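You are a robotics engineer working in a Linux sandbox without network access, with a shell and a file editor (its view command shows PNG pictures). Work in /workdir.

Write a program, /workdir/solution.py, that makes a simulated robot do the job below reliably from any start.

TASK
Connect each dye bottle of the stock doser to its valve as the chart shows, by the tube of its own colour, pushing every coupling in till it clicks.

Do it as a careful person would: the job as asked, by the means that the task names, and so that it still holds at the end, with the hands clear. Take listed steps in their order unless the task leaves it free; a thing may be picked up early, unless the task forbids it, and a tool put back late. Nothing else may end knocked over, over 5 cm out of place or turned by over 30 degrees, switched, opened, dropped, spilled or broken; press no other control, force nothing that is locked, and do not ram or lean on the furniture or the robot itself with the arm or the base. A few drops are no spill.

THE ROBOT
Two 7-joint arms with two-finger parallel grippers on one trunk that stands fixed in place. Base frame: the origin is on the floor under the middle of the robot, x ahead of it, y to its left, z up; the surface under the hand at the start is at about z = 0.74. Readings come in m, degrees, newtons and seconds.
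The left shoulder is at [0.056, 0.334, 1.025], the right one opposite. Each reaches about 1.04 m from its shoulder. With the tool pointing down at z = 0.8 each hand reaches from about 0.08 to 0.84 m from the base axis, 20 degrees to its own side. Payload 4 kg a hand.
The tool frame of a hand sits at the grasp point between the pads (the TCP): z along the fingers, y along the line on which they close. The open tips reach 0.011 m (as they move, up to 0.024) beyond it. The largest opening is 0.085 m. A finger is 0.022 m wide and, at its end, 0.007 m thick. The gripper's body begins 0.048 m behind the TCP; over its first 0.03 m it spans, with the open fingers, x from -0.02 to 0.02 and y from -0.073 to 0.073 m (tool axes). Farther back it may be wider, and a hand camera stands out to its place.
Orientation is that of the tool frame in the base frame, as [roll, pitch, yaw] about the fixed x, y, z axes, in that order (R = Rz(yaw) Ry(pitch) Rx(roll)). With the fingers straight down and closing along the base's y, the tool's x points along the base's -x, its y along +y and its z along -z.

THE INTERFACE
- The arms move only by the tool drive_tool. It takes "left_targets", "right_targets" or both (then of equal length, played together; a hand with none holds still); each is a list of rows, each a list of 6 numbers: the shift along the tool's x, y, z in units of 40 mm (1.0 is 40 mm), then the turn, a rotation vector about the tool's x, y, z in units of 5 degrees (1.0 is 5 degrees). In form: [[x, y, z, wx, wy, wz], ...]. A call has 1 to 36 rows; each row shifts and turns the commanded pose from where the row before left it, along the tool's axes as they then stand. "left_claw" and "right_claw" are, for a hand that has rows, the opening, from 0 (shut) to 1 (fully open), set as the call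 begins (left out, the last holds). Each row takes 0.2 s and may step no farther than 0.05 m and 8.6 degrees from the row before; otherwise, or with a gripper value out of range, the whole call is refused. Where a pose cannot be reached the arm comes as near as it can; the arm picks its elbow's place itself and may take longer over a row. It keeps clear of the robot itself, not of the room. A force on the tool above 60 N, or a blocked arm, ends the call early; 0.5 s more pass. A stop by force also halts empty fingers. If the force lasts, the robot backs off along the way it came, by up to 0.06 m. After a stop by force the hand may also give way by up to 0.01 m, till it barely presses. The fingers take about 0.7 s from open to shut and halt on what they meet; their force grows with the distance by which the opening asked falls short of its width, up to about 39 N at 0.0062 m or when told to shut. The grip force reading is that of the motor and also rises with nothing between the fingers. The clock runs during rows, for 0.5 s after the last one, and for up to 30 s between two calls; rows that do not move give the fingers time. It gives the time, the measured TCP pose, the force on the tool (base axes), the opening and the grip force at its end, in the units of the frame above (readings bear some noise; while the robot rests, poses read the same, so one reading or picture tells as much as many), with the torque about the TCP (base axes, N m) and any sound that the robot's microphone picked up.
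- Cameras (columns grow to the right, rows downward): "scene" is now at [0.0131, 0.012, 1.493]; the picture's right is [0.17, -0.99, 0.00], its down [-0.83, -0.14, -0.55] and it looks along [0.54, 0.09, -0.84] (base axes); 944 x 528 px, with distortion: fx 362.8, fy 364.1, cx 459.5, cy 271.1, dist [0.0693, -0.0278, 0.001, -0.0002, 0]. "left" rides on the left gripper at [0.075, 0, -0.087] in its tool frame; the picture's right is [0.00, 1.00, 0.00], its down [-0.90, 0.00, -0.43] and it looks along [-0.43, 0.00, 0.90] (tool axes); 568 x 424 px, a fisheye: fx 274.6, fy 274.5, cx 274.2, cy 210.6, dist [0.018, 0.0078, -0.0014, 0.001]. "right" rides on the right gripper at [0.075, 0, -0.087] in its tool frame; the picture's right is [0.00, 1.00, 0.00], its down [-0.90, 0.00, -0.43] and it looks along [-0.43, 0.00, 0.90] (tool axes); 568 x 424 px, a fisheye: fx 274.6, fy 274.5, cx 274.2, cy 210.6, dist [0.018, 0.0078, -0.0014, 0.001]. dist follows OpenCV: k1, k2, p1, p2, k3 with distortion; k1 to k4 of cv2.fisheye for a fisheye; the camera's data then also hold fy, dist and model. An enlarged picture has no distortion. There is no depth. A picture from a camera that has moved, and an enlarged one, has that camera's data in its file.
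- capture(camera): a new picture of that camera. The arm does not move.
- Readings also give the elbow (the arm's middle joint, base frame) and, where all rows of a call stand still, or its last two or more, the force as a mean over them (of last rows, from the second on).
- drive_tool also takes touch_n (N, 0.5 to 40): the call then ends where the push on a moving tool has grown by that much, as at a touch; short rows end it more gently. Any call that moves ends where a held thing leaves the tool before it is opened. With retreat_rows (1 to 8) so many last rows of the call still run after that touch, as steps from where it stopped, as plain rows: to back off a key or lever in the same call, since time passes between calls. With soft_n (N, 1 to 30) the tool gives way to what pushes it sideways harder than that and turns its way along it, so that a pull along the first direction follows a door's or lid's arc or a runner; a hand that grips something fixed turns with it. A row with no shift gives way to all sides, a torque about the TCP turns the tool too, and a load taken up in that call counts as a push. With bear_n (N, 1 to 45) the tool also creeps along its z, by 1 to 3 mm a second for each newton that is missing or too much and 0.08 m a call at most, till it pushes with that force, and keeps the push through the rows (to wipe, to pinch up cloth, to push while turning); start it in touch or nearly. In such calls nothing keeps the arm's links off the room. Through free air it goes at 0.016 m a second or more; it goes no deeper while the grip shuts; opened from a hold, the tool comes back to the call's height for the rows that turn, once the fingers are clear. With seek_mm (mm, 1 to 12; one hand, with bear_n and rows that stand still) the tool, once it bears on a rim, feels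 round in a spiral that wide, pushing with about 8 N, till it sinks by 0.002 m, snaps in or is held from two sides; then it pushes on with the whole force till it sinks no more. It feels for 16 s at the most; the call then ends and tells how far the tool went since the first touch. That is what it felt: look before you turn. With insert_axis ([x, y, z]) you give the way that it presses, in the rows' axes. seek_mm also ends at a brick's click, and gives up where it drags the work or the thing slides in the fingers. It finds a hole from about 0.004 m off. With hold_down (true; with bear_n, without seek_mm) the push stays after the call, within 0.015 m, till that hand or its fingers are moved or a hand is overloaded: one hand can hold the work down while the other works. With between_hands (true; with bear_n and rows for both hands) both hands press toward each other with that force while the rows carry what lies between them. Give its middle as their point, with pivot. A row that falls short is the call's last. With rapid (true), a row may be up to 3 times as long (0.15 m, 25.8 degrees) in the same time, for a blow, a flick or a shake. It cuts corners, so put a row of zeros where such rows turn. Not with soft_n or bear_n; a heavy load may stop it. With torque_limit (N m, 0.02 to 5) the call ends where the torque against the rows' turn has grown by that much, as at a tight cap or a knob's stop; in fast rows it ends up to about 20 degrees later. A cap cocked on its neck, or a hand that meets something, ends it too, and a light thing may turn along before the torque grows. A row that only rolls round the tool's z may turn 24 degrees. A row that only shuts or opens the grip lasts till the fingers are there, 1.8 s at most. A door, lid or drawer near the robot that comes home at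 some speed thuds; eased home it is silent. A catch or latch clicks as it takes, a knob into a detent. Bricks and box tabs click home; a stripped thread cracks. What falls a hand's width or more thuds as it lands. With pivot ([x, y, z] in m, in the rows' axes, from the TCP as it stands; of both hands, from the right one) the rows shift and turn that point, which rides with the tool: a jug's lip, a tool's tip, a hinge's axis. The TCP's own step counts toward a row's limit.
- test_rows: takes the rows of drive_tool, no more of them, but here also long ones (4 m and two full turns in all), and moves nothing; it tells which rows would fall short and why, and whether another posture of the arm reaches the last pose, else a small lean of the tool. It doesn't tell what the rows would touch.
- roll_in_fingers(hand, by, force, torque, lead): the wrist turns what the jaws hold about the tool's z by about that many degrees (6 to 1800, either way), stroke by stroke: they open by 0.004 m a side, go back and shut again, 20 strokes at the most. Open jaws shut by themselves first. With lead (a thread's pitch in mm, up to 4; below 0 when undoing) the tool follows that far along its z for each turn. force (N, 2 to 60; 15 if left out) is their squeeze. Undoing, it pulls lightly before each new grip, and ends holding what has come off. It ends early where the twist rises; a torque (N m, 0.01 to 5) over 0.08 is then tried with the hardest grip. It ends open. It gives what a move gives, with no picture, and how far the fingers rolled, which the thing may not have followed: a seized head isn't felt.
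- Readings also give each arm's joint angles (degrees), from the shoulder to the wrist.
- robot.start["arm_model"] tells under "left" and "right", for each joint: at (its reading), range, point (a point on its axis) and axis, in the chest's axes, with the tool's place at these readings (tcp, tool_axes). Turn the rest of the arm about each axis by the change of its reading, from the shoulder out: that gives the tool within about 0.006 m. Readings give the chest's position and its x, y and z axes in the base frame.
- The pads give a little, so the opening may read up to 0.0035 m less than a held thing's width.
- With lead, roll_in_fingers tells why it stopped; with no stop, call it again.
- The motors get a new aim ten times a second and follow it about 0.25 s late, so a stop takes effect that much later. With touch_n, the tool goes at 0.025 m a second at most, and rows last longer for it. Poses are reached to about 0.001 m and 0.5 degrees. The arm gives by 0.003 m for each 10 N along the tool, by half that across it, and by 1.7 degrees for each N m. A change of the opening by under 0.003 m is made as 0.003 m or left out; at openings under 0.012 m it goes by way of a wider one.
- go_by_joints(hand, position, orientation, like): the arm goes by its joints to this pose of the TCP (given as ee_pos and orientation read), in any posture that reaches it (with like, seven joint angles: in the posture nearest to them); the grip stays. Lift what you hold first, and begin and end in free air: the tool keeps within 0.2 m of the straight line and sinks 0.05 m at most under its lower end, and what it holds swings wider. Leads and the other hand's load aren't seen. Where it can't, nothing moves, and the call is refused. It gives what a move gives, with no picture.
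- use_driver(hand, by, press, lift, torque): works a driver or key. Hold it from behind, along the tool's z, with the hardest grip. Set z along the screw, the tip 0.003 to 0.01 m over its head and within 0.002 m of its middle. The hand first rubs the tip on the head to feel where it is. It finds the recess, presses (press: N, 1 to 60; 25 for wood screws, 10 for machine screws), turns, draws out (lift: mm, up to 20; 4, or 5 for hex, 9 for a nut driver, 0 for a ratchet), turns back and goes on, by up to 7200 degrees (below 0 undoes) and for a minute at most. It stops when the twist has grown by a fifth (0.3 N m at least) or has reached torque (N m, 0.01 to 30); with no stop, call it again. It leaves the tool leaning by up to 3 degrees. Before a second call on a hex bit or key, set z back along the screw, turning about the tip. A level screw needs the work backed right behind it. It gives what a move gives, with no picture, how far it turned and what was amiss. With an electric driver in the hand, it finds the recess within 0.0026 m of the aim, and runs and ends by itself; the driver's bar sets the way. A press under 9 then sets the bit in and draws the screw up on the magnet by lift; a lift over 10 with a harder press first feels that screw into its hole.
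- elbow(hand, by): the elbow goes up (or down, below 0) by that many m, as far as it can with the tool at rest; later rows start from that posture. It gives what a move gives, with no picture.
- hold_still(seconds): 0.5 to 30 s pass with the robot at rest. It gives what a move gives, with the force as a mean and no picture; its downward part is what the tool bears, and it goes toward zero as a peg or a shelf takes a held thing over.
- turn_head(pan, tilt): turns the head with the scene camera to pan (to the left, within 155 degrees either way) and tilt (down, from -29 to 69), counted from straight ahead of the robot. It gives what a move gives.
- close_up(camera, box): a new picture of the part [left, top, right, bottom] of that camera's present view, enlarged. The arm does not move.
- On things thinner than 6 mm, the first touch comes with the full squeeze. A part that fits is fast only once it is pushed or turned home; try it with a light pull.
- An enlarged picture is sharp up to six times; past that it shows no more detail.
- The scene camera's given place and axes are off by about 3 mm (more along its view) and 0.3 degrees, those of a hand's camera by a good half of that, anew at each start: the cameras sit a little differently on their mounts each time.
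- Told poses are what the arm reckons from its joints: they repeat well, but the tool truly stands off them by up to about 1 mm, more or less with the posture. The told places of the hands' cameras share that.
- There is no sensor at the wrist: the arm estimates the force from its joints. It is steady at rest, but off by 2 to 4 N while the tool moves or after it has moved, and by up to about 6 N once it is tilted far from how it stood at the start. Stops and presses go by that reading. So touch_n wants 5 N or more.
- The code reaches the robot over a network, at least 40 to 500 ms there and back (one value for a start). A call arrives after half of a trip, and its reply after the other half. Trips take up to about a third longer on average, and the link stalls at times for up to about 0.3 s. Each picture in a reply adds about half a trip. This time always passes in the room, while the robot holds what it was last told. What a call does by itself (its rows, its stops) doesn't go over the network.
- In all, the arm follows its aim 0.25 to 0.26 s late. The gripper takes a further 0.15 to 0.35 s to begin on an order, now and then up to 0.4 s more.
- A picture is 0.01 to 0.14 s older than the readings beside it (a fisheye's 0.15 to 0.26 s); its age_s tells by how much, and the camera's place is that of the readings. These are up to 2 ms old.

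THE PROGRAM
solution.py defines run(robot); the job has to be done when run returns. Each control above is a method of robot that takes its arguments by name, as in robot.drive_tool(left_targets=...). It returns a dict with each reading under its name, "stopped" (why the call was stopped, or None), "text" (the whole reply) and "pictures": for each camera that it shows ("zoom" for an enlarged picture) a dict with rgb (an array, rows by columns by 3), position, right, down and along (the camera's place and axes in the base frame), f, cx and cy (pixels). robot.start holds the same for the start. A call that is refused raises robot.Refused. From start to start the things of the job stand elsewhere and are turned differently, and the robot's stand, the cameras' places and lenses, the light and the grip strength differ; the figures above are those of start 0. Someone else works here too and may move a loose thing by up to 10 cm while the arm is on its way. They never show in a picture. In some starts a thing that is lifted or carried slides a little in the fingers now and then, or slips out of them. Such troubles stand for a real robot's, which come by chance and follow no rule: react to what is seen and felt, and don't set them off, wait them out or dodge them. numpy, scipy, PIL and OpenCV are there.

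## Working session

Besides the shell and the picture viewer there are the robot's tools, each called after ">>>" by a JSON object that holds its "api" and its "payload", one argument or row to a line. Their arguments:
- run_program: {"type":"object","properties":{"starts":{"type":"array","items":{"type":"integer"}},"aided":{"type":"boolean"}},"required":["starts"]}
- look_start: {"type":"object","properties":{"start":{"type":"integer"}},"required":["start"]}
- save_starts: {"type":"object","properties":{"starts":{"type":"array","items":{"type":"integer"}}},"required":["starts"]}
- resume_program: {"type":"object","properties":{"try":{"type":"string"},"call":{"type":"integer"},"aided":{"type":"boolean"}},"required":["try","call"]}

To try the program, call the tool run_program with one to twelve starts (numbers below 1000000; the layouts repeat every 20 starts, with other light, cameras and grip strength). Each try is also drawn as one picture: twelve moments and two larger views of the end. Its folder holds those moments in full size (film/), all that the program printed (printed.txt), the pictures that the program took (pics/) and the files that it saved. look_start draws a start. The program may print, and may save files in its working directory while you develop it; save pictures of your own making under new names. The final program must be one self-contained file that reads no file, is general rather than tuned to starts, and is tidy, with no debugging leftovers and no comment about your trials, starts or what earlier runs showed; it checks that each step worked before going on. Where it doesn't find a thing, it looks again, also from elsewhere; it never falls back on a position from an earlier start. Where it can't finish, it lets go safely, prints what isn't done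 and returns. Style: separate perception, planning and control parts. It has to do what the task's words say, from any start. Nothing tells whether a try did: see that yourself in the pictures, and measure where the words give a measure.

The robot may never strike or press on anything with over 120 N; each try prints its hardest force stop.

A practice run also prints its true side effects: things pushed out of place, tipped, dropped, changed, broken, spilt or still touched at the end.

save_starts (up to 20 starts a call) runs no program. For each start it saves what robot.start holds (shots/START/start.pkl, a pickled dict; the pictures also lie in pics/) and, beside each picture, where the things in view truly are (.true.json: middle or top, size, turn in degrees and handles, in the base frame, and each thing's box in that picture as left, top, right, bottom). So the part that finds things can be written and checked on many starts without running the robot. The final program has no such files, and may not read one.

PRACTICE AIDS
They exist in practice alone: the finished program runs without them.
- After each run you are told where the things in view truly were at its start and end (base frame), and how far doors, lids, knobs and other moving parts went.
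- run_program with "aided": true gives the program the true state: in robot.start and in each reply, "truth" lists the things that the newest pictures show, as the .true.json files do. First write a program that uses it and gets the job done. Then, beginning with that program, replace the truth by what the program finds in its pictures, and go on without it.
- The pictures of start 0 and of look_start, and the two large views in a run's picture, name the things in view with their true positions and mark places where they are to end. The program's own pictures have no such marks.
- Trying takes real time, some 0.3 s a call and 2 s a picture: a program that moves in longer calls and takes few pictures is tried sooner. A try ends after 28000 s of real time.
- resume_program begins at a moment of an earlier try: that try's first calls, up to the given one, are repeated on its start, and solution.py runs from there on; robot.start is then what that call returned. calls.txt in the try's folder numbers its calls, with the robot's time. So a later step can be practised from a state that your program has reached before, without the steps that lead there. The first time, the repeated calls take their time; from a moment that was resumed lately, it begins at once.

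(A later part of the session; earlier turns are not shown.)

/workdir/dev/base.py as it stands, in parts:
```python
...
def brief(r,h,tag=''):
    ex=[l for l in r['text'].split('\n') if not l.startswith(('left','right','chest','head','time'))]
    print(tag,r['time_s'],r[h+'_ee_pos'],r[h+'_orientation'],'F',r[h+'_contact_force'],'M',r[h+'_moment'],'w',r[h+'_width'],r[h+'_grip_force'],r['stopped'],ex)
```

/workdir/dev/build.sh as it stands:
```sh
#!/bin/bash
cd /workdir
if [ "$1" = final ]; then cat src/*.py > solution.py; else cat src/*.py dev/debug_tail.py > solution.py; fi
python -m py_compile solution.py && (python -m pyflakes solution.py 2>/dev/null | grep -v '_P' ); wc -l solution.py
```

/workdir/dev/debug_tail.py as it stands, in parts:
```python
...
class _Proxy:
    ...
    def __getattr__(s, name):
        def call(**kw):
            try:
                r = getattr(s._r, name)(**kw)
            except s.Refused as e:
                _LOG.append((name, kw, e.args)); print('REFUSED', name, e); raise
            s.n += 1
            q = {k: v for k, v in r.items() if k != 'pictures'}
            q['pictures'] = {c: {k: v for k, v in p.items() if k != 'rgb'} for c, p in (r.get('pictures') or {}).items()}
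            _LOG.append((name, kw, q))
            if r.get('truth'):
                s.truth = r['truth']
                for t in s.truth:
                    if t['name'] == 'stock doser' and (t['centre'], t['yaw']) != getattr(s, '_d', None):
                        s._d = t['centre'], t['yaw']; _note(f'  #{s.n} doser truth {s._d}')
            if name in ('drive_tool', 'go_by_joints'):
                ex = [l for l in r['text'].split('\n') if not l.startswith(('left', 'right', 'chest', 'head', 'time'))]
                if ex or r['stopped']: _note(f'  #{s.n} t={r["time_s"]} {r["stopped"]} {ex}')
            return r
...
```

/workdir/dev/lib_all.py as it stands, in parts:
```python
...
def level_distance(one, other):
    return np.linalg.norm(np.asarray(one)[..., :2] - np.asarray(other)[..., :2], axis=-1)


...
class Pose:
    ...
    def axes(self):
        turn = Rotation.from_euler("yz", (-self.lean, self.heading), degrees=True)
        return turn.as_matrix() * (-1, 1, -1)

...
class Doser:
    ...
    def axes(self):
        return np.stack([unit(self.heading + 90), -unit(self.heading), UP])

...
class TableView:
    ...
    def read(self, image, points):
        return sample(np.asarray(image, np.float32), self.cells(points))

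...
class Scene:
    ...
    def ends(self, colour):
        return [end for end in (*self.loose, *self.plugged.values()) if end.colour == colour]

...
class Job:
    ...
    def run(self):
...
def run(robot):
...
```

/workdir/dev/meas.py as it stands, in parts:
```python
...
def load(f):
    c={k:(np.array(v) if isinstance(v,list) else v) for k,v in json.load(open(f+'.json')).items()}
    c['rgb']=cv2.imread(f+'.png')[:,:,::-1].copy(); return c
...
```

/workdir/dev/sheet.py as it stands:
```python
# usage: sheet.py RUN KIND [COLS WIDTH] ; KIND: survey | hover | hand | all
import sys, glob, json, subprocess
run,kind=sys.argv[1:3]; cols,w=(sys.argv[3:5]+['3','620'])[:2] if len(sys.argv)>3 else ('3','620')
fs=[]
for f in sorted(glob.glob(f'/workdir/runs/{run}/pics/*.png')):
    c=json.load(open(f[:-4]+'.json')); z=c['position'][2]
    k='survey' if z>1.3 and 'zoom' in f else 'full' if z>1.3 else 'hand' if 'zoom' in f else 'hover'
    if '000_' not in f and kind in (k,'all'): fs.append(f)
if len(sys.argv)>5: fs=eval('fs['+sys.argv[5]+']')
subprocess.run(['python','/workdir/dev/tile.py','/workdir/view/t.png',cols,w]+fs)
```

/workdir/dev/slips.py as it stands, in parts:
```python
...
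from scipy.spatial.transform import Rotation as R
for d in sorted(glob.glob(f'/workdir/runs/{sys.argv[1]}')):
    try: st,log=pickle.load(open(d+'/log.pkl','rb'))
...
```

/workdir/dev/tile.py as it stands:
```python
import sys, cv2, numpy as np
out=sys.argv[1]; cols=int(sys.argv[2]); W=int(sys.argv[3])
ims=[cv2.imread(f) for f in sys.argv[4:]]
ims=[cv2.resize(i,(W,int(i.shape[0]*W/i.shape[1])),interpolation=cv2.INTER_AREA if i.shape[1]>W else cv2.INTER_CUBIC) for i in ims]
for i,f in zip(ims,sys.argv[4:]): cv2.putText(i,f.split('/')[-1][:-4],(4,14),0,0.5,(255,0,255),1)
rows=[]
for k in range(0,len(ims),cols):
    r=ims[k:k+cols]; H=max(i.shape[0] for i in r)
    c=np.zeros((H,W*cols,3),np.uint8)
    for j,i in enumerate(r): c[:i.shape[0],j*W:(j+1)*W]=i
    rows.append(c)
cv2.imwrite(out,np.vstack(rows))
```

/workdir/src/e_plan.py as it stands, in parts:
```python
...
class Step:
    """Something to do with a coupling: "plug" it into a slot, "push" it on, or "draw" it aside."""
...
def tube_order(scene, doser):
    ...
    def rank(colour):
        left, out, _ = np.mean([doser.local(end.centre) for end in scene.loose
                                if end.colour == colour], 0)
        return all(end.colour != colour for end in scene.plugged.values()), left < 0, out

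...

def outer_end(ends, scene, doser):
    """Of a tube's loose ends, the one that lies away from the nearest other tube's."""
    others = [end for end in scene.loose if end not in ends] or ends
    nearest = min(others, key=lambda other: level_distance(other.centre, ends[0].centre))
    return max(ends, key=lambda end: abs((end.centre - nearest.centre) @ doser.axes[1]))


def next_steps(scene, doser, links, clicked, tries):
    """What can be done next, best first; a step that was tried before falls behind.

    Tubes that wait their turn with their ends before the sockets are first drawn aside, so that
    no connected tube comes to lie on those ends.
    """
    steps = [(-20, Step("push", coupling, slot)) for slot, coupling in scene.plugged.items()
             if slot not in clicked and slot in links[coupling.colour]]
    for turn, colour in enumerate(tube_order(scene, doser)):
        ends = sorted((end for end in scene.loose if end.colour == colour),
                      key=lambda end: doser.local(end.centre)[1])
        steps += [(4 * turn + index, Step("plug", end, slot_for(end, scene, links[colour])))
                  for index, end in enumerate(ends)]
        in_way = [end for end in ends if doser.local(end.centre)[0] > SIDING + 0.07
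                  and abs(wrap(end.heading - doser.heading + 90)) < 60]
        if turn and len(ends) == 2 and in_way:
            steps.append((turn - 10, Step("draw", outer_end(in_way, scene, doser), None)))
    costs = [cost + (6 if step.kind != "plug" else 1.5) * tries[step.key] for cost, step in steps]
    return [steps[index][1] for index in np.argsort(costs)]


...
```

```bash
cd /workdir && python - <<'E'
p='src/e_plan.py'
s=open(p).read()
a=s.index('def outer_end'); b=s.index('def next_steps')
s=s[:a]+'''def outer_first(ends, scene, doser):
    """A tube's loose ends, beginning with the one that lies away from the nearest other tube's."""
    others = [end for end in scene.loose if end not in ends] or ends
    nearest = min(others, key=lambda other: level_distance(other.centre, ends[0].centre))
    return sorted(ends, key=lambda end: -abs((end.centre - nearest.centre) @ doser.axes[1]))


'''+s[b:]
s=s.replace('''            steps.append((turn - 10, Step("draw", outer_end(in_way, scene, doser), None)))
''','''            steps += [(turn - 10 + index / 2, Step("draw", end, None))
                      for index, end in enumerate(outer_first(in_way, scene, doser))]
''')
s=s.replace("left < 0, out","left < 0.1, out")
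open(p,'w').write(s)
E
dev/build.sh; cat > dev/brief.py <<'E'
# usage: brief.py RUNGLOB ; one short line for each step
import sys,glob,re
for d in sorted(glob.glob(f'/workdir/runs/{sys.argv[1]}'),key=lambda d:(d.split('_')[0],int(d.split('start')[1]))):
    out=[]
    try: lines=open(d+'/notes.txt').read().split('\n')
    except Exception: print(d,'no notes'); continue
    n=0;t=''
    for l in lines:
        m=re.search(r'survey\[\].*plugged \[(.*?)\] (.*)',l)
        if m:
            n+=1; p=len(m[1].split(',')) if m[1] else 0; k=m[2].count('(')
            if p+k!=8: out.append(f'<s{n}: {p}+{k}>')
        m=re.search(r'^#(\d+).*choose_hand\[<(\w+) (\w+)\(.*? (\S+)>\] -> (.*)',l)
        if m:
            c=m[5].strip(' []').split()
            sl={'0.21':'bot','0.158':'bot','0.106':'bot','0.054':'bot','None':''}.get(m[4],'val')
            out.append(f'| {n}:{m[2] if m[2]!="plug" else ""}{m[3][:3]}{sl} '+('NONE' if c[0]=='None' else c[0][0].upper()+('' if c[2]=='True' else '(via)')))
        m=re.search(r' (\w+)\[.*TROUBLE (.*?) (P\(|$)',l+' ')
        if m and m[1]!='plug_in' or m and not out[-1].startswith('!'): out.append('!'+m[2][:45].strip())
        if re.search(r' plug_in\[.*-> None',l): out.append('ok')
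        if re.search(r' lay_down\[.*-> None',l): out.append('laid')
        m=re.search(r' t(\d+)\.\d$',l)
        if m: t=m[1]
        if 'doser truth' in l and n: out.append('DOSER'+l.split('truth')[1].replace(' ',''))
    print('==',d.split('/')[-1],f't={t}',' '.join(out)); print('   ',open(d+'/printed.txt').read().strip().split('\n')[-1][:200])
E
```

```text
1437 solution.py
```

>>> {"api": "run_program", "payload": {
  "starts": [0,1,3,5,7,8],
  "aided": true
}}

```text
start 0: the program ran to its end; ended at 555 s after 262 calls; force stops 0; side effects: none; picture: runs/013_start0/film.png
truly, at the start (base frame, m): red dosing tube middle [0.332, 0.046, 0.743]; red coupling middle [0.301, 0.202, 0.748], turned 80.0 degrees; red coupling middle [0.335, 0.205, 0.748], turned 77.0 degrees; yellow dosing tube middle [0.409, 0.043, 0.744]; yellow coupling middle [0.414, -0.119, 0.748], turned 45.0 degrees; yellow coupling middle [0.365, -0.109, 0.748], turned -22.0 degrees; blue dosing tube middle [0.418, 0.063, 0.746]; blue coupling middle [0.382, 0.219, 0.748], turned -25.0 degrees; blue coupling middle [0.44, 0.222, 0.748], turned -29.0 degrees; black dosing tube middle [0.483, 0.082, 0.743]; black coupling middle [0.485, -0.078, 0.748], turned -17.0 degrees; black coupling middle [0.451, -0.072, 0.748], turned -136.0 degrees; stock doser middle [0.666, -0.004, 0.812], turned -96.0 degrees
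truly, at the end (base frame, m): red dosing tube middle [0.506, 0.071, 0.762]; red coupling middle [0.686, 0.221, 0.773], turned -111.0 degrees; red coupling middle [0.549, -0.124, 0.773], turned 65.0 degrees; yellow dosing tube middle [0.268, -0.112, 0.643]; yellow coupling middle [0.44, -0.042, 0.749], turned 114.0 degrees; yellow coupling middle [0.252, -0.117, 0.395], turned 116.0 degrees; blue dosing tube middle [0.476, 0.035, 0.748]; blue coupling middle [0.574, 0.147, 0.748], turned 129.0 degrees; blue coupling middle [0.559, 0.167, 0.749], turned 130.0 degrees; black dosing tube middle [0.52, -0.134, 0.746]; black coupling middle [0.538, -0.288, 0.75], turned 162.0 degrees; black coupling middle [0.419, -0.259, 0.749], turned -32.0 degrees; stock doser middle [0.668, 0.002, 0.812], turned -112.0 degrees; tube chart middle [0.894, -0.057, 0.873], turned -88.0 degrees
Trying again: the blue coupling slid in the fingers.
Trying again: the left arm was stopped: stopped in row 3 (left hand): the force on the tool changed by as much as was asked; the commanded pose now lies on the row's line, as far along as the tool got.
Trying again: the left arm was stopped: stopped in row 4 (left hand): the force on the tool changed by as much as was asked; the commanded pose now lies on the row's line, as far along as the tool got.
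Trying again: the blue coupling slid in the fingers.
Trying again: the blue coupling did not click.
Trying again: there is no place to lay the blue coupling.
Trying again: the right arm was stopped: stopped in row 3 (right hand): the force on the tool changed by as much as was asked; the commanded pose now lies on the row's line, as far along as the tool got.
Trying again: there is no place to lay the blue coupling.
REFUSED drive_tool row 1 steps farther than a row can; nothing moved
Stopped: row 1 steps farther than a row can; nothing moved.
Not done: the yellow tube at its bottle, the yellow tube at its valve, the blue tube at its bottle, the blue tube at its valve, the black tube at its bottle, the black tube at its valve.

start 1: the program ran to its end; ended at 661 s after 338 calls; force stops 0; side effects: none; picture: runs/013_start1/film.png
truly, at the start (base frame, m): red dosing tube middle [0.294, 0.117, 0.746]; red coupling middle [0.265, 0.274, 0.748], turned -128.0 degrees; red coupling middle [0.3, 0.276, 0.748], turned -134.0 degrees; yellow dosing tube middle [0.281, 0.122, 0.743]; yellow coupling middle [0.371, 0.009, 0.748], turned 13.0 degrees; yellow coupling middle [0.327, -0.043, 0.748], turned -141.0 degrees; blue dosing tube middle [0.528, 0.113, 0.743]; blue coupling middle [0.467, 0.26, 0.748], turned -175.0 degrees; blue coupling middle [0.5, 0.269, 0.748], turned -173.0 degrees; black dosing tube middle [0.411, 0.093, 0.743]; black coupling middle [0.413, -0.066, 0.748], turned -42.0 degrees; black coupling middle [0.38, -0.063, 0.748], turned 176.0 degrees; stock doser middle [0.62, 0.011, 0.812], turned -84.0 degrees
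truly, at the end (base frame, m): red dosing tube middle [0.46, 0.037, 0.758]; red coupling middle [0.555, 0.22, 0.773], turned -84.0 degrees; red coupling middle [0.579, -0.15, 0.773], turned -87.0 degrees; yellow dosing tube middle [0.405, 0.026, 0.76]; yellow coupling middle [0.547, 0.167, 0.773], turned -85.0 degrees; yellow coupling middle [0.191, -0.053, 0.736], turned 60.0 degrees; blue dosing tube middle [0.529, 0.114, 0.743]; blue coupling middle [0.466, 0.261, 0.749], turned -175.0 degrees; blue coupling middle [0.5, 0.269, 0.749], turned -173.0 degrees; black dosing tube middle [0.496, -0.003, 0.759]; black coupling middle [0.565, 0.064, 0.773], turned 106.0 degrees; black coupling middle [0.575, -0.102, 0.773], turned -87.0 degrees
Trying again: the yellow coupling did not click.
Trying again: the yellow coupling is not where it was seen.
Trying again: the yellow coupling is not where it was seen.
Trying again: the fingers did not shut cleanly on the yellow coupling.
Trying again: the yellow coupling is not where it was seen.
Trying again: the yellow coupling is not where it was seen.
Trying again: the fingers did not shut cleanly on the yellow coupling.
Trying again: the yellow coupling is not where it was seen.
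Trying again: the yellow coupling is not where it was seen.
Trying again: the yellow coupling is not where it was seen.
Trying again: the fingers did not shut cleanly on the yellow coupling.
Trying again: the yellow coupling is not where it was seen.
Trying again: the yellow coupling is not where it was seen.
Trying again: the yellow coupling is not where it was seen.
Trying again: the yellow coupling is not where it was seen.
Trying again: the fingers did not shut cleanly on the yellow coupling.
Trying again: the yellow coupling is not where it was seen.
Trying again: the yellow coupling is not where it was seen.
Not done: the yellow tube at its bottle, the yellow tube at its valve, the blue tube at its bottle, the blue tube at its valve.

start 3: the program ran to its end; ended at 404 s after 211 calls; force stops 0; side effects: none; picture: runs/013_start3/film.png
truly, at the start (base frame, m): red dosing tube middle [0.433, 0.063, 0.743]; red coupling middle [0.416, 0.221, 0.748], turned 67.0 degrees; red coupling middle [0.45, 0.221, 0.748], turned 60.0 degrees; yellow dosing tube middle [0.525, 0.064, 0.745]; yellow coupling middle [0.5, -0.09, 0.748], turned 163.0 degrees; yellow coupling middle [0.47, -0.088, 0.748], turned 130.0 degrees; blue dosing tube middle [0.513, 0.072, 0.745]; blue coupling middle [0.493, 0.226, 0.748], turned 2.0 degrees; blue coupling middle [0.512, 0.231, 0.748], turned -7.0 degrees; black dosing tube middle [0.562, 0.085, 0.744]; black coupling middle [0.585, -0.072, 0.748], turned -107.0 degrees; black coupling middle [0.554, -0.074, 0.748], turned 126.0 degrees; stock doser middle [0.753, -0.055, 0.812], turned -95.0 degrees
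truly, at the end (base frame, m): red dosing tube middle [0.621, -0.021, 0.76]; red coupling middle [0.708, 0.159, 0.773], turned -95.0 degrees; red coupling middle [0.676, -0.21, 0.773], turned 81.0 degrees; yellow dosing tube middle [0.585, 0.022, 0.765]; yellow coupling middle [0.704, 0.107, 0.773], turned 84.0 degrees; yellow coupling middle [0.684, -0.114, 0.773], turned -95.0 degrees; blue dosing tube middle [0.537, -0.025, 0.757]; blue coupling middle [0.401, 0.067, 0.749], turned 40.0 degrees; blue coupling middle [0.469, 0.116, 0.748], turned 23.0 degrees; black dosing tube middle [0.585, -0.062, 0.755]; black coupling middle [0.652, -0.203, 0.749], turned -154.0 degrees; black coupling middle [0.679, -0.162, 0.773], turned -95.0 degrees; stock doser middle [0.753, -0.055, 0.812], turned -95.0 degrees; tube chart middle [0.969, 0.04, 0.873], turned -92.0 degrees
Trying again: no table was felt under the coupling.
Stopped: the right hand cannot be raised.
Not done: the blue tube at its bottle, the blue tube at its valve, the black tube at its bottle.

start 5: the program ran to its end; ended at 649 s after 304 calls; force stops 0; side effects: none; picture: runs/013_start5/film.png
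truly, at the start (base frame, m): red dosing tube middle [0.272, 0.039, 0.743]; red coupling middle [0.249, 0.196, 0.748], turned 79.0 degrees; red coupling middle [0.283, 0.198, 0.748], turned 73.0 degrees; yellow dosing tube middle [0.346, 0.097, 0.743]; yellow coupling middle [0.355, -0.061, 0.748], turned 109.0 degrees; yellow coupling middle [0.321, -0.06, 0.748], turned -100.0 degrees; blue dosing tube middle [0.373, 0.113, 0.743]; blue coupling middle [0.356, 0.271, 0.748], turned -122.0 degrees; blue coupling middle [0.39, 0.271, 0.748], turned 65.0 degrees; black dosing tube middle [0.404, 0.105, 0.743]; black coupling middle [0.427, -0.052, 0.748], turned -56.0 degrees; black coupling middle [0.393, -0.053, 0.748], turned 26.0 degrees; stock doser middle [0.564, 0.069, 0.812], turned -92.0 degrees
truly, at the end (base frame, m): red dosing tube middle [0.34, 0.28, 0.749]; red coupling middle [0.509, 0.282, 0.773], turned -90.0 degrees; red coupling middle [0.479, 0.255, 0.748], turned -74.0 degrees; yellow dosing tube middle [0.42, 0.137, 0.759]; yellow coupling middle [0.507, 0.23, 0.773], turned 89.0 degrees; yellow coupling middle [0.498, 0.007, 0.773], turned 81.0 degrees; blue dosing tube middle [0.419, 0.086, 0.748]; blue coupling middle [0.504, 0.178, 0.773], turned -89.0 degrees; blue coupling middle [0.487, 0.221, 0.748], turned -8.0 degrees; black dosing tube middle [0.419, 0.027, 0.759]; black coupling middle [0.502, 0.126, 0.773], turned -93.0 degrees; black coupling middle [0.497, -0.041, 0.773], turned 89.0 degrees
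Trying again: the fingers did not shut cleanly on the black coupling.
Trying again: the fingers did not shut cleanly on the black coupling.
Trying again: the fingers did not shut cleanly on the black coupling.
Trying again: the fingers landed on something beside the yellow coupling.
Not done: the red tube at its valve, the blue tube at its valve.

start 7: the program ran to its end; ended at 106 s after 151 calls; force stops 0; side effects: none; picture: runs/013_start7/film.png
truly, at the start (base frame, m): red dosing tube middle [0.251, -0.048, 0.745]; red coupling middle [0.253, 0.11, 0.748], turned 10.0 degrees; red coupling middle [0.277, 0.108, 0.748], turned -39.0 degrees; yellow dosing tube middle [0.341, -0.062, 0.745]; yellow coupling middle [0.351, -0.22, 0.748], turned 62.0 degrees; yellow coupling middle [0.319, -0.219, 0.748], turned 61.0 degrees; blue dosing tube middle [0.373, -0.036, 0.744]; blue coupling middle [0.357, 0.121, 0.748], turned -127.0 degrees; blue coupling middle [0.39, 0.122, 0.748], turned 111.0 degrees; black dosing tube middle [0.328, -0.088, 0.748]; black coupling middle [0.436, -0.206, 0.748], turned 44.0 degrees; black coupling middle [0.406, -0.224, 0.748], turned 37.0 degrees; stock doser middle [0.578, -0.123, 0.812], turned -96.0 degrees
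truly, at the end (base frame, m): red dosing tube middle [0.281, -0.076, 0.744]; red coupling middle [0.251, 0.082, 0.749], turned 10.0 degrees; red coupling middle [0.301, 0.08, 0.749], turned -3.0 degrees; yellow dosing tube middle [0.338, -0.159, 0.746]; yellow coupling middle [0.341, -0.29, 0.748], turned 85.0 degrees; yellow coupling middle [0.3, -0.332, 0.748], turned 176.0 degrees; blue dosing tube middle [0.371, -0.038, 0.745]; blue coupling middle [0.357, 0.118, 0.749], turned 172.0 degrees; blue coupling middle [0.391, 0.122, 0.749], turned 175.0 degrees; black dosing tube middle [0.346, -0.159, 0.749]; black coupling middle [0.401, -0.324, 0.748], turned 68.0 degrees; black coupling middle [0.429, -0.253, 0.749], turned 56.0 degrees; stock doser middle [0.578, -0.123, 0.812], turned -96.0 degrees; teal strip cassette middle [0.305, -0.258, 0.357], turned 180.0 degrees
Trying again: no table was felt under the coupling.
REFUSED drive_tool row 1 steps farther than a row can; nothing moved
Stopped: row 1 steps farther than a row can; nothing moved.
Not done: the red tube at its bottle, the red tube at its valve, the yellow tube at its bottle, the yellow tube at its valve, the blue tube at its bottle, the blue tube at its valve, the black tube at its bottle, the black tube at its valve.

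start 8: the program ran to its end; ended at 557 s after 275 calls; force stops 0; side effects: none; picture: runs/013_start8/film.png
truly, at the start (base frame, m): red dosing tube middle [0.334, 0.069, 0.745]; red coupling middle [0.324, 0.227, 0.748], turned 179.0 degrees; red coupling middle [0.351, 0.226, 0.748], turned 177.0 degrees; yellow dosing tube middle [0.288, 0.04, 0.742]; yellow coupling middle [0.378, -0.089, 0.748], turned 34.0 degrees; yellow coupling middle [0.345, -0.111, 0.748], turned 26.0 degrees; blue dosing tube middle [0.423, 0.063, 0.743]; blue coupling middle [0.406, 0.221, 0.748], turned 128.0 degrees; blue coupling middle [0.44, 0.221, 0.748], turned 64.0 degrees; black dosing tube middle [0.487, 0.05, 0.743]; black coupling middle [0.477, -0.109, 0.748], turned -61.0 degrees; black coupling middle [0.443, -0.103, 0.748], turned -132.0 degrees; stock doser middle [0.658, -0.056, 0.812], turned -75.0 degrees
truly, at the end (base frame, m): red dosing tube middle [0.475, -0.078, 0.756]; red coupling middle [0.543, 0.13, 0.773], turned 105.0 degrees; red coupling middle [0.638, -0.228, 0.773], turned 100.0 degrees; yellow dosing tube middle [0.337, -0.17, 0.681]; yellow coupling middle [0.523, -0.209, 0.751], turned 35.0 degrees; yellow coupling middle [0.297, -0.175, 0.458], turned 104.0 degrees; blue dosing tube middle [0.544, -0.136, 0.754]; blue coupling middle [0.568, 0.03, 0.773], turned -73.0 degrees; blue coupling middle [0.651, -0.274, 0.773], turned 98.0 degrees; black dosing tube middle [0.533, -0.156, 0.754]; black coupling middle [0.583, -0.02, 0.773], turned -42.0 degrees; black coupling middle [0.626, -0.182, 0.773], turned 100.0 degrees
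Trying again: the fingers landed on something beside the yellow coupling.
Trying again: the fingers landed on something beside the yellow coupling.
Trying again: the fingers landed on something beside the yellow coupling.
Not done: the yellow tube at its bottle, the yellow tube at its valve.
```

```bash
cd /workdir; python dev/brief.py '013_*' | cut -c1-1100; python dev/sheet.py 013_start0 survey 3 640 1:13
```

```text
== 013_start0 t=552 | 1:drawbla R laid | 2:drawyel R laid | 3:drawyel R laid | 4:bluval L !the blue coupling slid in the fingers laid <s5: 0+7> | 5:redval L ok <s6: 1+6> | 6:redbot L ok <s7: 2+5> | 7:yelbot L !the left arm was stopped: stopped in row 3 (l !the left arm was stopped: stopped in row 3 (l !the left arm was stopped: stopped in row 3 (l <s8: 2+5> | 8:yelbot L !the left arm was stopped: stopped in row 4 (l !the left arm was stopped: stopped in row 4 (l !the left arm was stopped: stopped in row 4 (l !the left arm was stopped: stopped in row 4 (l <s9: 2+4> | 9:blubot L DOSER([0.635,0.006,0.812],-104.0) !the blue coupling slid in the fingers laid <s10: 2+5> | 10:bluval R laid <s11: 2+5> | 11:blubot L DOSER([0.636,0.006,0.812],-104.0) DOSER([0.645,0.005,0.812],-106.0) DOSER([0.654,0.005,0.812],-109.0) DOSER([0.654,0.004,0.812],-109.0) DOSER([0.655,0.004,0.812],-109.0) DOSER([0.667,0.003,0.812],-112.0) !the blue coupling did not click laid <s12: 3+4> | 12:pushbluval NONE | 12:blubot L !there is no place to lay the blue coupling !there is no place to lay the blue coupling <s13: 3
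    Not done: the yellow tube at its bottle, the yellow tube at its valve, the blue tube at its bottle, the blue tube at its valve, the black tube at its bottle, the black tube at its valve.
== 013_start1 t=656 | 1:drawbla R laid | 2:drawyel R laid | 3:bluval NONE | 3:blubot NONE | 3:redval L DOSER([0.62,0.011,0.812],-83.0) DOSER([0.621,0.011,0.812],-83.0) ok | 4:redbot L ok | 5:bluval NONE | 5:blubot NONE | 5:blabot R ok | 6:blaval R ok | 7:bluval NONE | 7:blubot NONE | 7:yelbot R DOSER([0.621,0.011,0.812],-84.0) DOSER([0.626,0.013,0.812],-85.0) DOSER([0.629,0.014,0.812],-86.0) DOSER([0.632,0.015,0.812],-86.0) !the yellow coupling did not click <s8: 4+3> | 8:bluval NONE | 8:blubot NONE | 8:yelbot L !the yellow coupling is not where it was seen <s9: 4+3> | 9:bluval NONE | 9:blubot NONE | 9:yelbot L !the yellow coupling is not where it was seen <s10: 4+3> | 10:bluval NONE | 10:blubot NONE | 10:yelbot L !the fingers did not shut cleanly on the yello <s11: 4+3> | 11:bluval NONE | 11:blubot NONE | 11:yelbot L !the yellow coupling is not where it was seen <s12: 4+3> | 12:bluval NONE | 12:blubot NONE | 12:yelbot L !the yellow coupling is not where it was seen <s13: 4+3> | 13:bluval NONE | 13:blubot NONE | 13:yelbot L !the fingers did not shut cleanly on the yello <s14: 4+3> | 
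    Not done: the yellow tube at its bottle, the yellow tube at its valve, the blue tube at its bottle, the blue tube at its valve.
== 013_start3 t=403 | 1:drawbla R !no table was felt under the coupling !no table was felt under the coupling | 2:drawyel R laid | 3:drawbla NONE | 3:drawbla R laid | 4:redval R ok | 5:redbot L ok <s6: 2+5> | 6:blaval R ok | 7:blabot NONE | 7:yelbot R laid | 8:blabot NONE | 8:yelval R ok | 9:blabot NONE | 9:yelbot R ok
    Not done: the blue tube at its bottle, the blue tube at its valve, the black tube at its bottle.
== 013_start5 t=643 | 1:drawbla NONE | 1:drawbla R laid | 2:drawyel R laid | 3:drawyel R laid | 4:redval L laid | 5:blabot R ok | 6:blaval R !the fingers did not shut cleanly on the black | 7:blaval R !the fingers did not shut cleanly on the black | 8:blaval R !the fingers did not shut cleanly on the black | 9:bluval L laid | 10:blaval R laid | 11:blubot L ok | 12:bluval NONE | 12:yelbot L DOSER([0.564,0.07,0.812],-92.0) !the fingers landed on something beside the ye | 13:bluval NONE | 13:yelval R ok | 14:bluval NONE | 14:yelbot R ok | 15:bluval NONE | 15:redbot L ok | 16:bluval NONE | 16:redval NONE | 16:blaval R ok | 17:bluval NONE | 17:redval NONE
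    Not done: the red tube at its valve, the blue tube at its valve.
== 013_start7 t=104 | 1:drawbla R laid | 2:drawyel L !no table was felt under the coupling !there is no place to lay the yellow coupling
    Not done: the red tube at its bottle, the red tube at its valve, the yellow tube at its bottle, the yellow tube at its valve, the blue tube at its bottle, the blue tube at its valve, the black tube at
== 013_start8 t=552 | 1:drawbla R laid | 2:drawyel R laid <s3: 0+6> | 3:bluval R ok <s4: 1+6> | 4:blubot L ok <s5: 2+5> | 5:redval R ok <s6: 3+4> | 6:redbot L ok <s7: 4+3> | 7:yelbot R laid <s8: 4+3> | 8:yelbot R laid <s9: 4+3> | 9:yelbot R laid <s10: 4+3> | 10:blabot R ok <s11: 5+1> | 11:blaval R ok <s12: 6+1> | 12:yelbot R !the fingers landed on something beside the ye <s13: 6+1> | 13:yelbot R !the fingers landed on something beside the ye <s14: 6+1> | 14:yelbot R !the fingers landed on something beside the ye <s15: 6+0>
    Not done: the yellow tube at its bottle, the yellow tube at its valve.
```

View /workdir/view/t.png

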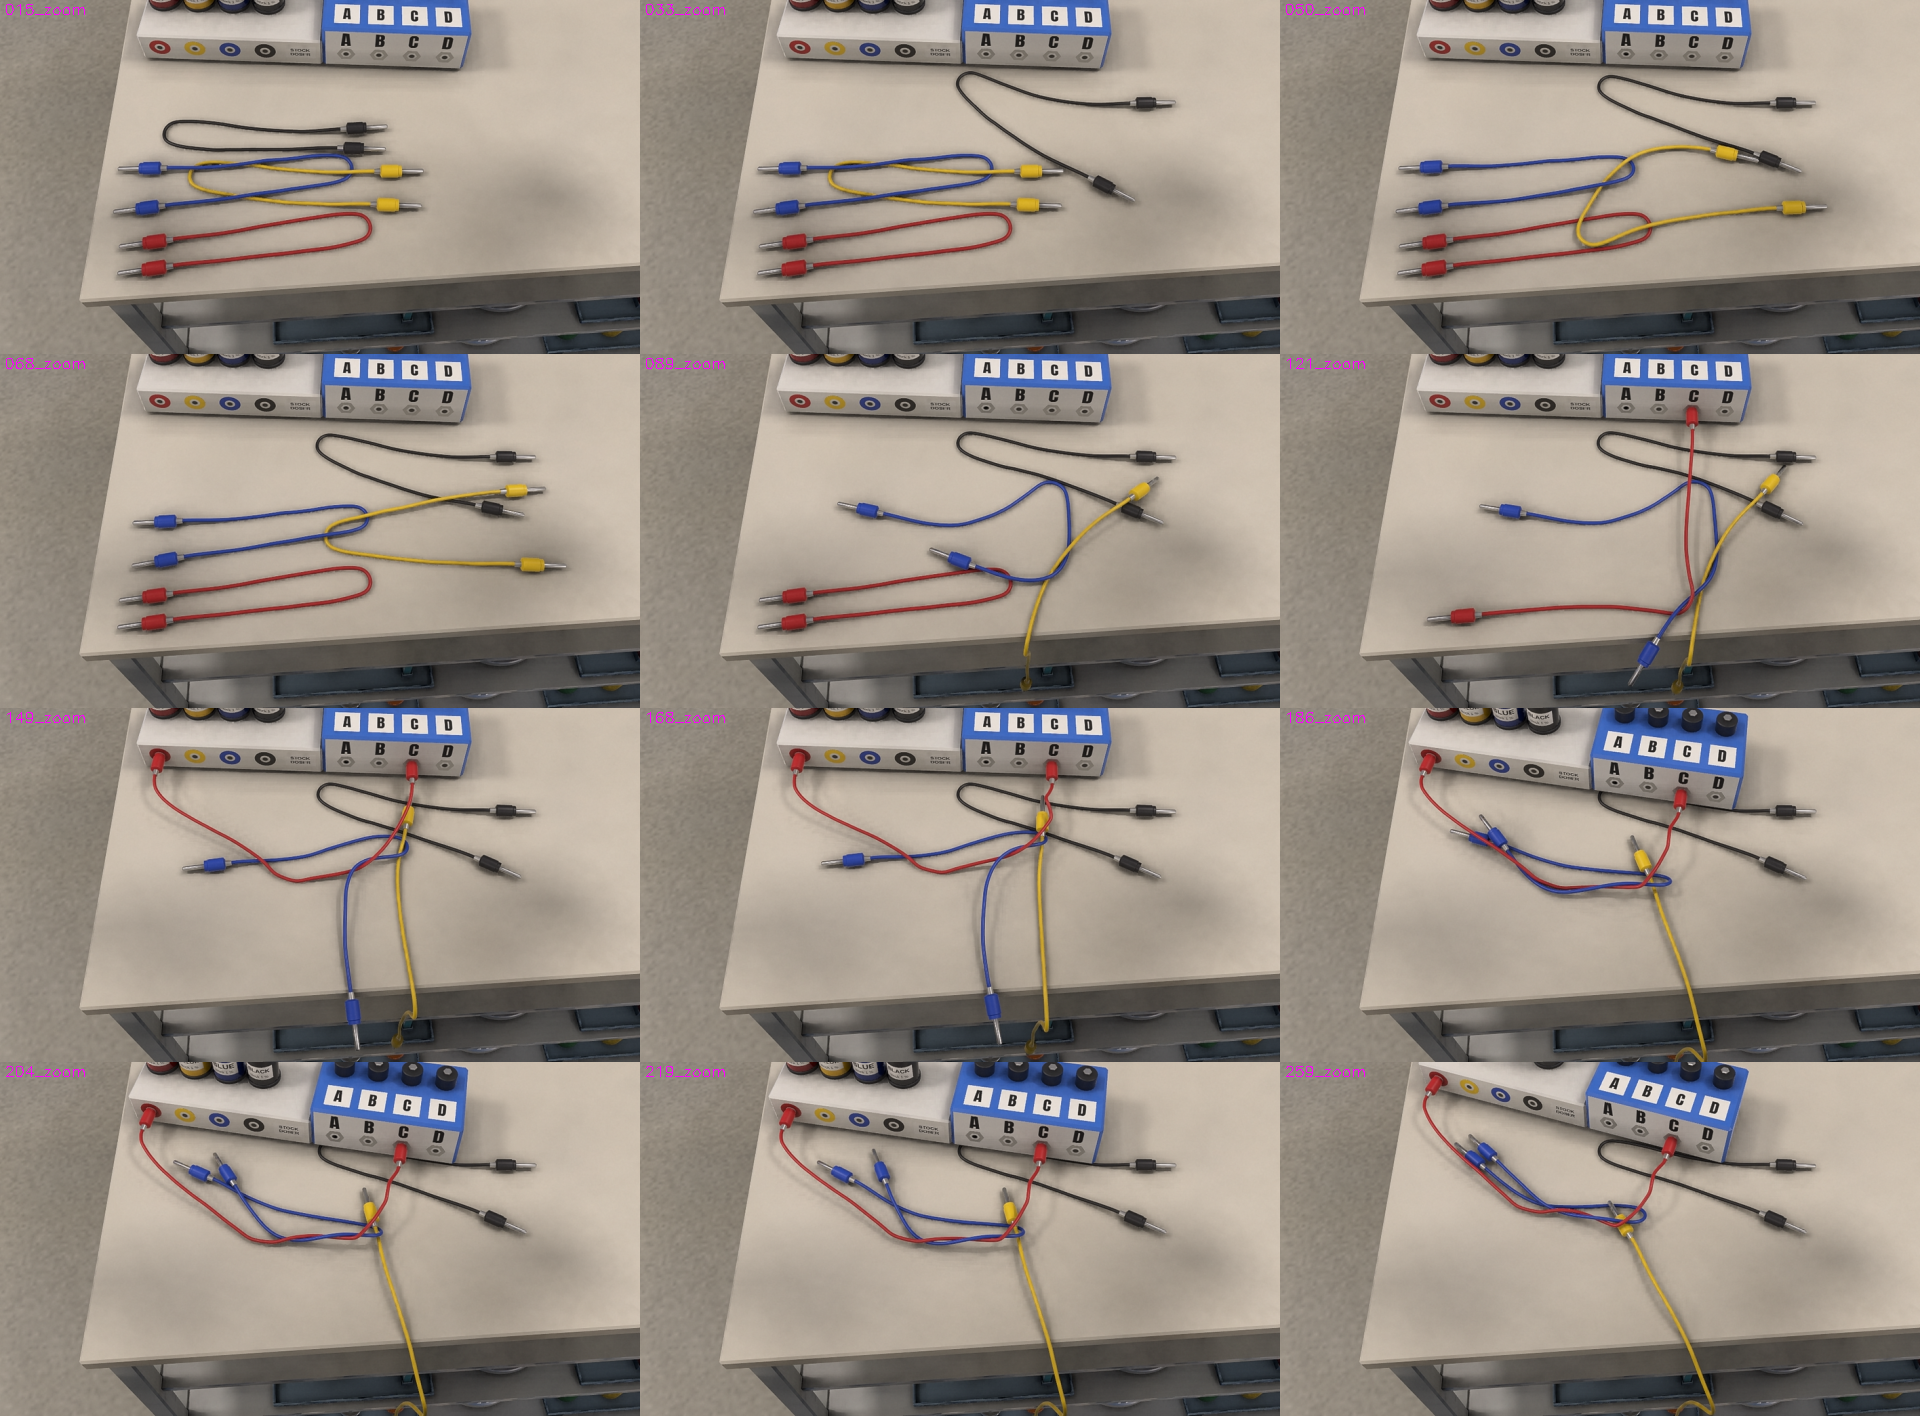

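```bash
cd /workdir && python - <<'E'
import subprocess,glob,json
fs=[]
for s,ix in ((3,(0,3,4,5)),(5,(3,4,5,9)),(8,(2,3,4,6)),(1,(0,2,4,7))):
    ps=[f for f in sorted(glob.glob(f'runs/013_start{s}/pics/*zoom*.png')) if json.load(open(f[:-4]+'.json'))['position'][2]>1.3][1:]
    fs+=[ps[i] for i in ix]
subprocess.run(['python','dev/tile.py','view/t.png','4','500']+fs)
E
python -c "import mujoco; print(mujoco.__version__)"; grep -A12 -m1 'choose_hand\[<plug yellow' runs/013_start1/notes.txt | cut -c1-220
```

```text
3.10.0
#150-151 choose_hand[<plug yellow(0.386,-0.273,-92,s1.36) 0.158>] -> [right -92.25 True] 
#152-153 look_down[right yellow(0.386,-0.273,-92,s1.36)] -> [yellow(0.386,-0.269,-92,s1.49) [G(0.0,a0.0,o30,c0.00) G(0.001,a0.0,o30,c0.00) G(0.033,a0.0,o19,c0.00)]] err(along -3.6 aside -2.1 z 0.749)
#153-157 pick[right yellow(0.386,-0.269,-92,s1.49) -92.25 G(0.0,a0.0,o30,c0.00)] -> H(-0.1,18.7,11.8) P(0.3858,-0.2648,0.7668,-92.0,11.8) w0.0168 g39.4 F[0.0, -0.6, -0.5] t291.4
#157-158 check_hold[right H(-0.1,18.7,11.8) yellow] -> [pic [0.0004 2 0.7442]] P(0.3858,-0.2648,0.7668,-92.0,11.8) w0.0168 g39.4 F[0.0, -0.6, -0.5] t291.4
#158-160 carry[right P(0.4669,0.1532,0.7913,5.7,11.8)] -> None P(0.4672,0.1530,0.7918,5.5,11.7) w0.0168 g39.9 F[0.2, -0.8, -0.4] t314.2
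#160-161 check_hold[right H(-0.1,18.7,11.8) yellow] -> [pic [0.001 1 0.6516]] P(0.4672,0.1530,0.7918,5.5,11.7) w0.0168 g39.9 F[0.2, -0.8, -0.4] t314.2
  #173 doser truth ([0.621, 0.011, 0.812], -84.0)
  #174 doser truth ([0.626, 0.013, 0.812], -85.0)
  #178 doser truth ([0.629, 0.014, 0.812], -86.0)
  #180 doser truth ([0.632, 0.015, 0.812], -86.0)
#163-181 push_home[right P(0.4882,0.1557,0.7913,5.7,11.8) [ 1.3 -0.2 -0.5]] -> False P(0.5298,0.1657,0.7903,5.3,11.1) w0.0168 g39.8 F[-6.7, 5.5, 3.0] t332.6
  #182 t=334.2 stopped in row 5 (right hand): the force on the tool changed by as much as was asked; the commanded pose now lies on the row's line, as far along as the tool got ["stopped in row 5 (right hand): the force 
#157-183 plug_in[right yellow 0.158 H(-0.1,18.7,11.8)] TROUBLE the yellow coupling did not click P(0.5297,0.1653,0.7909,5.3,11.8) w0.0265 g0.1 F[0.7, -0.4, 0.5] t336.3
```

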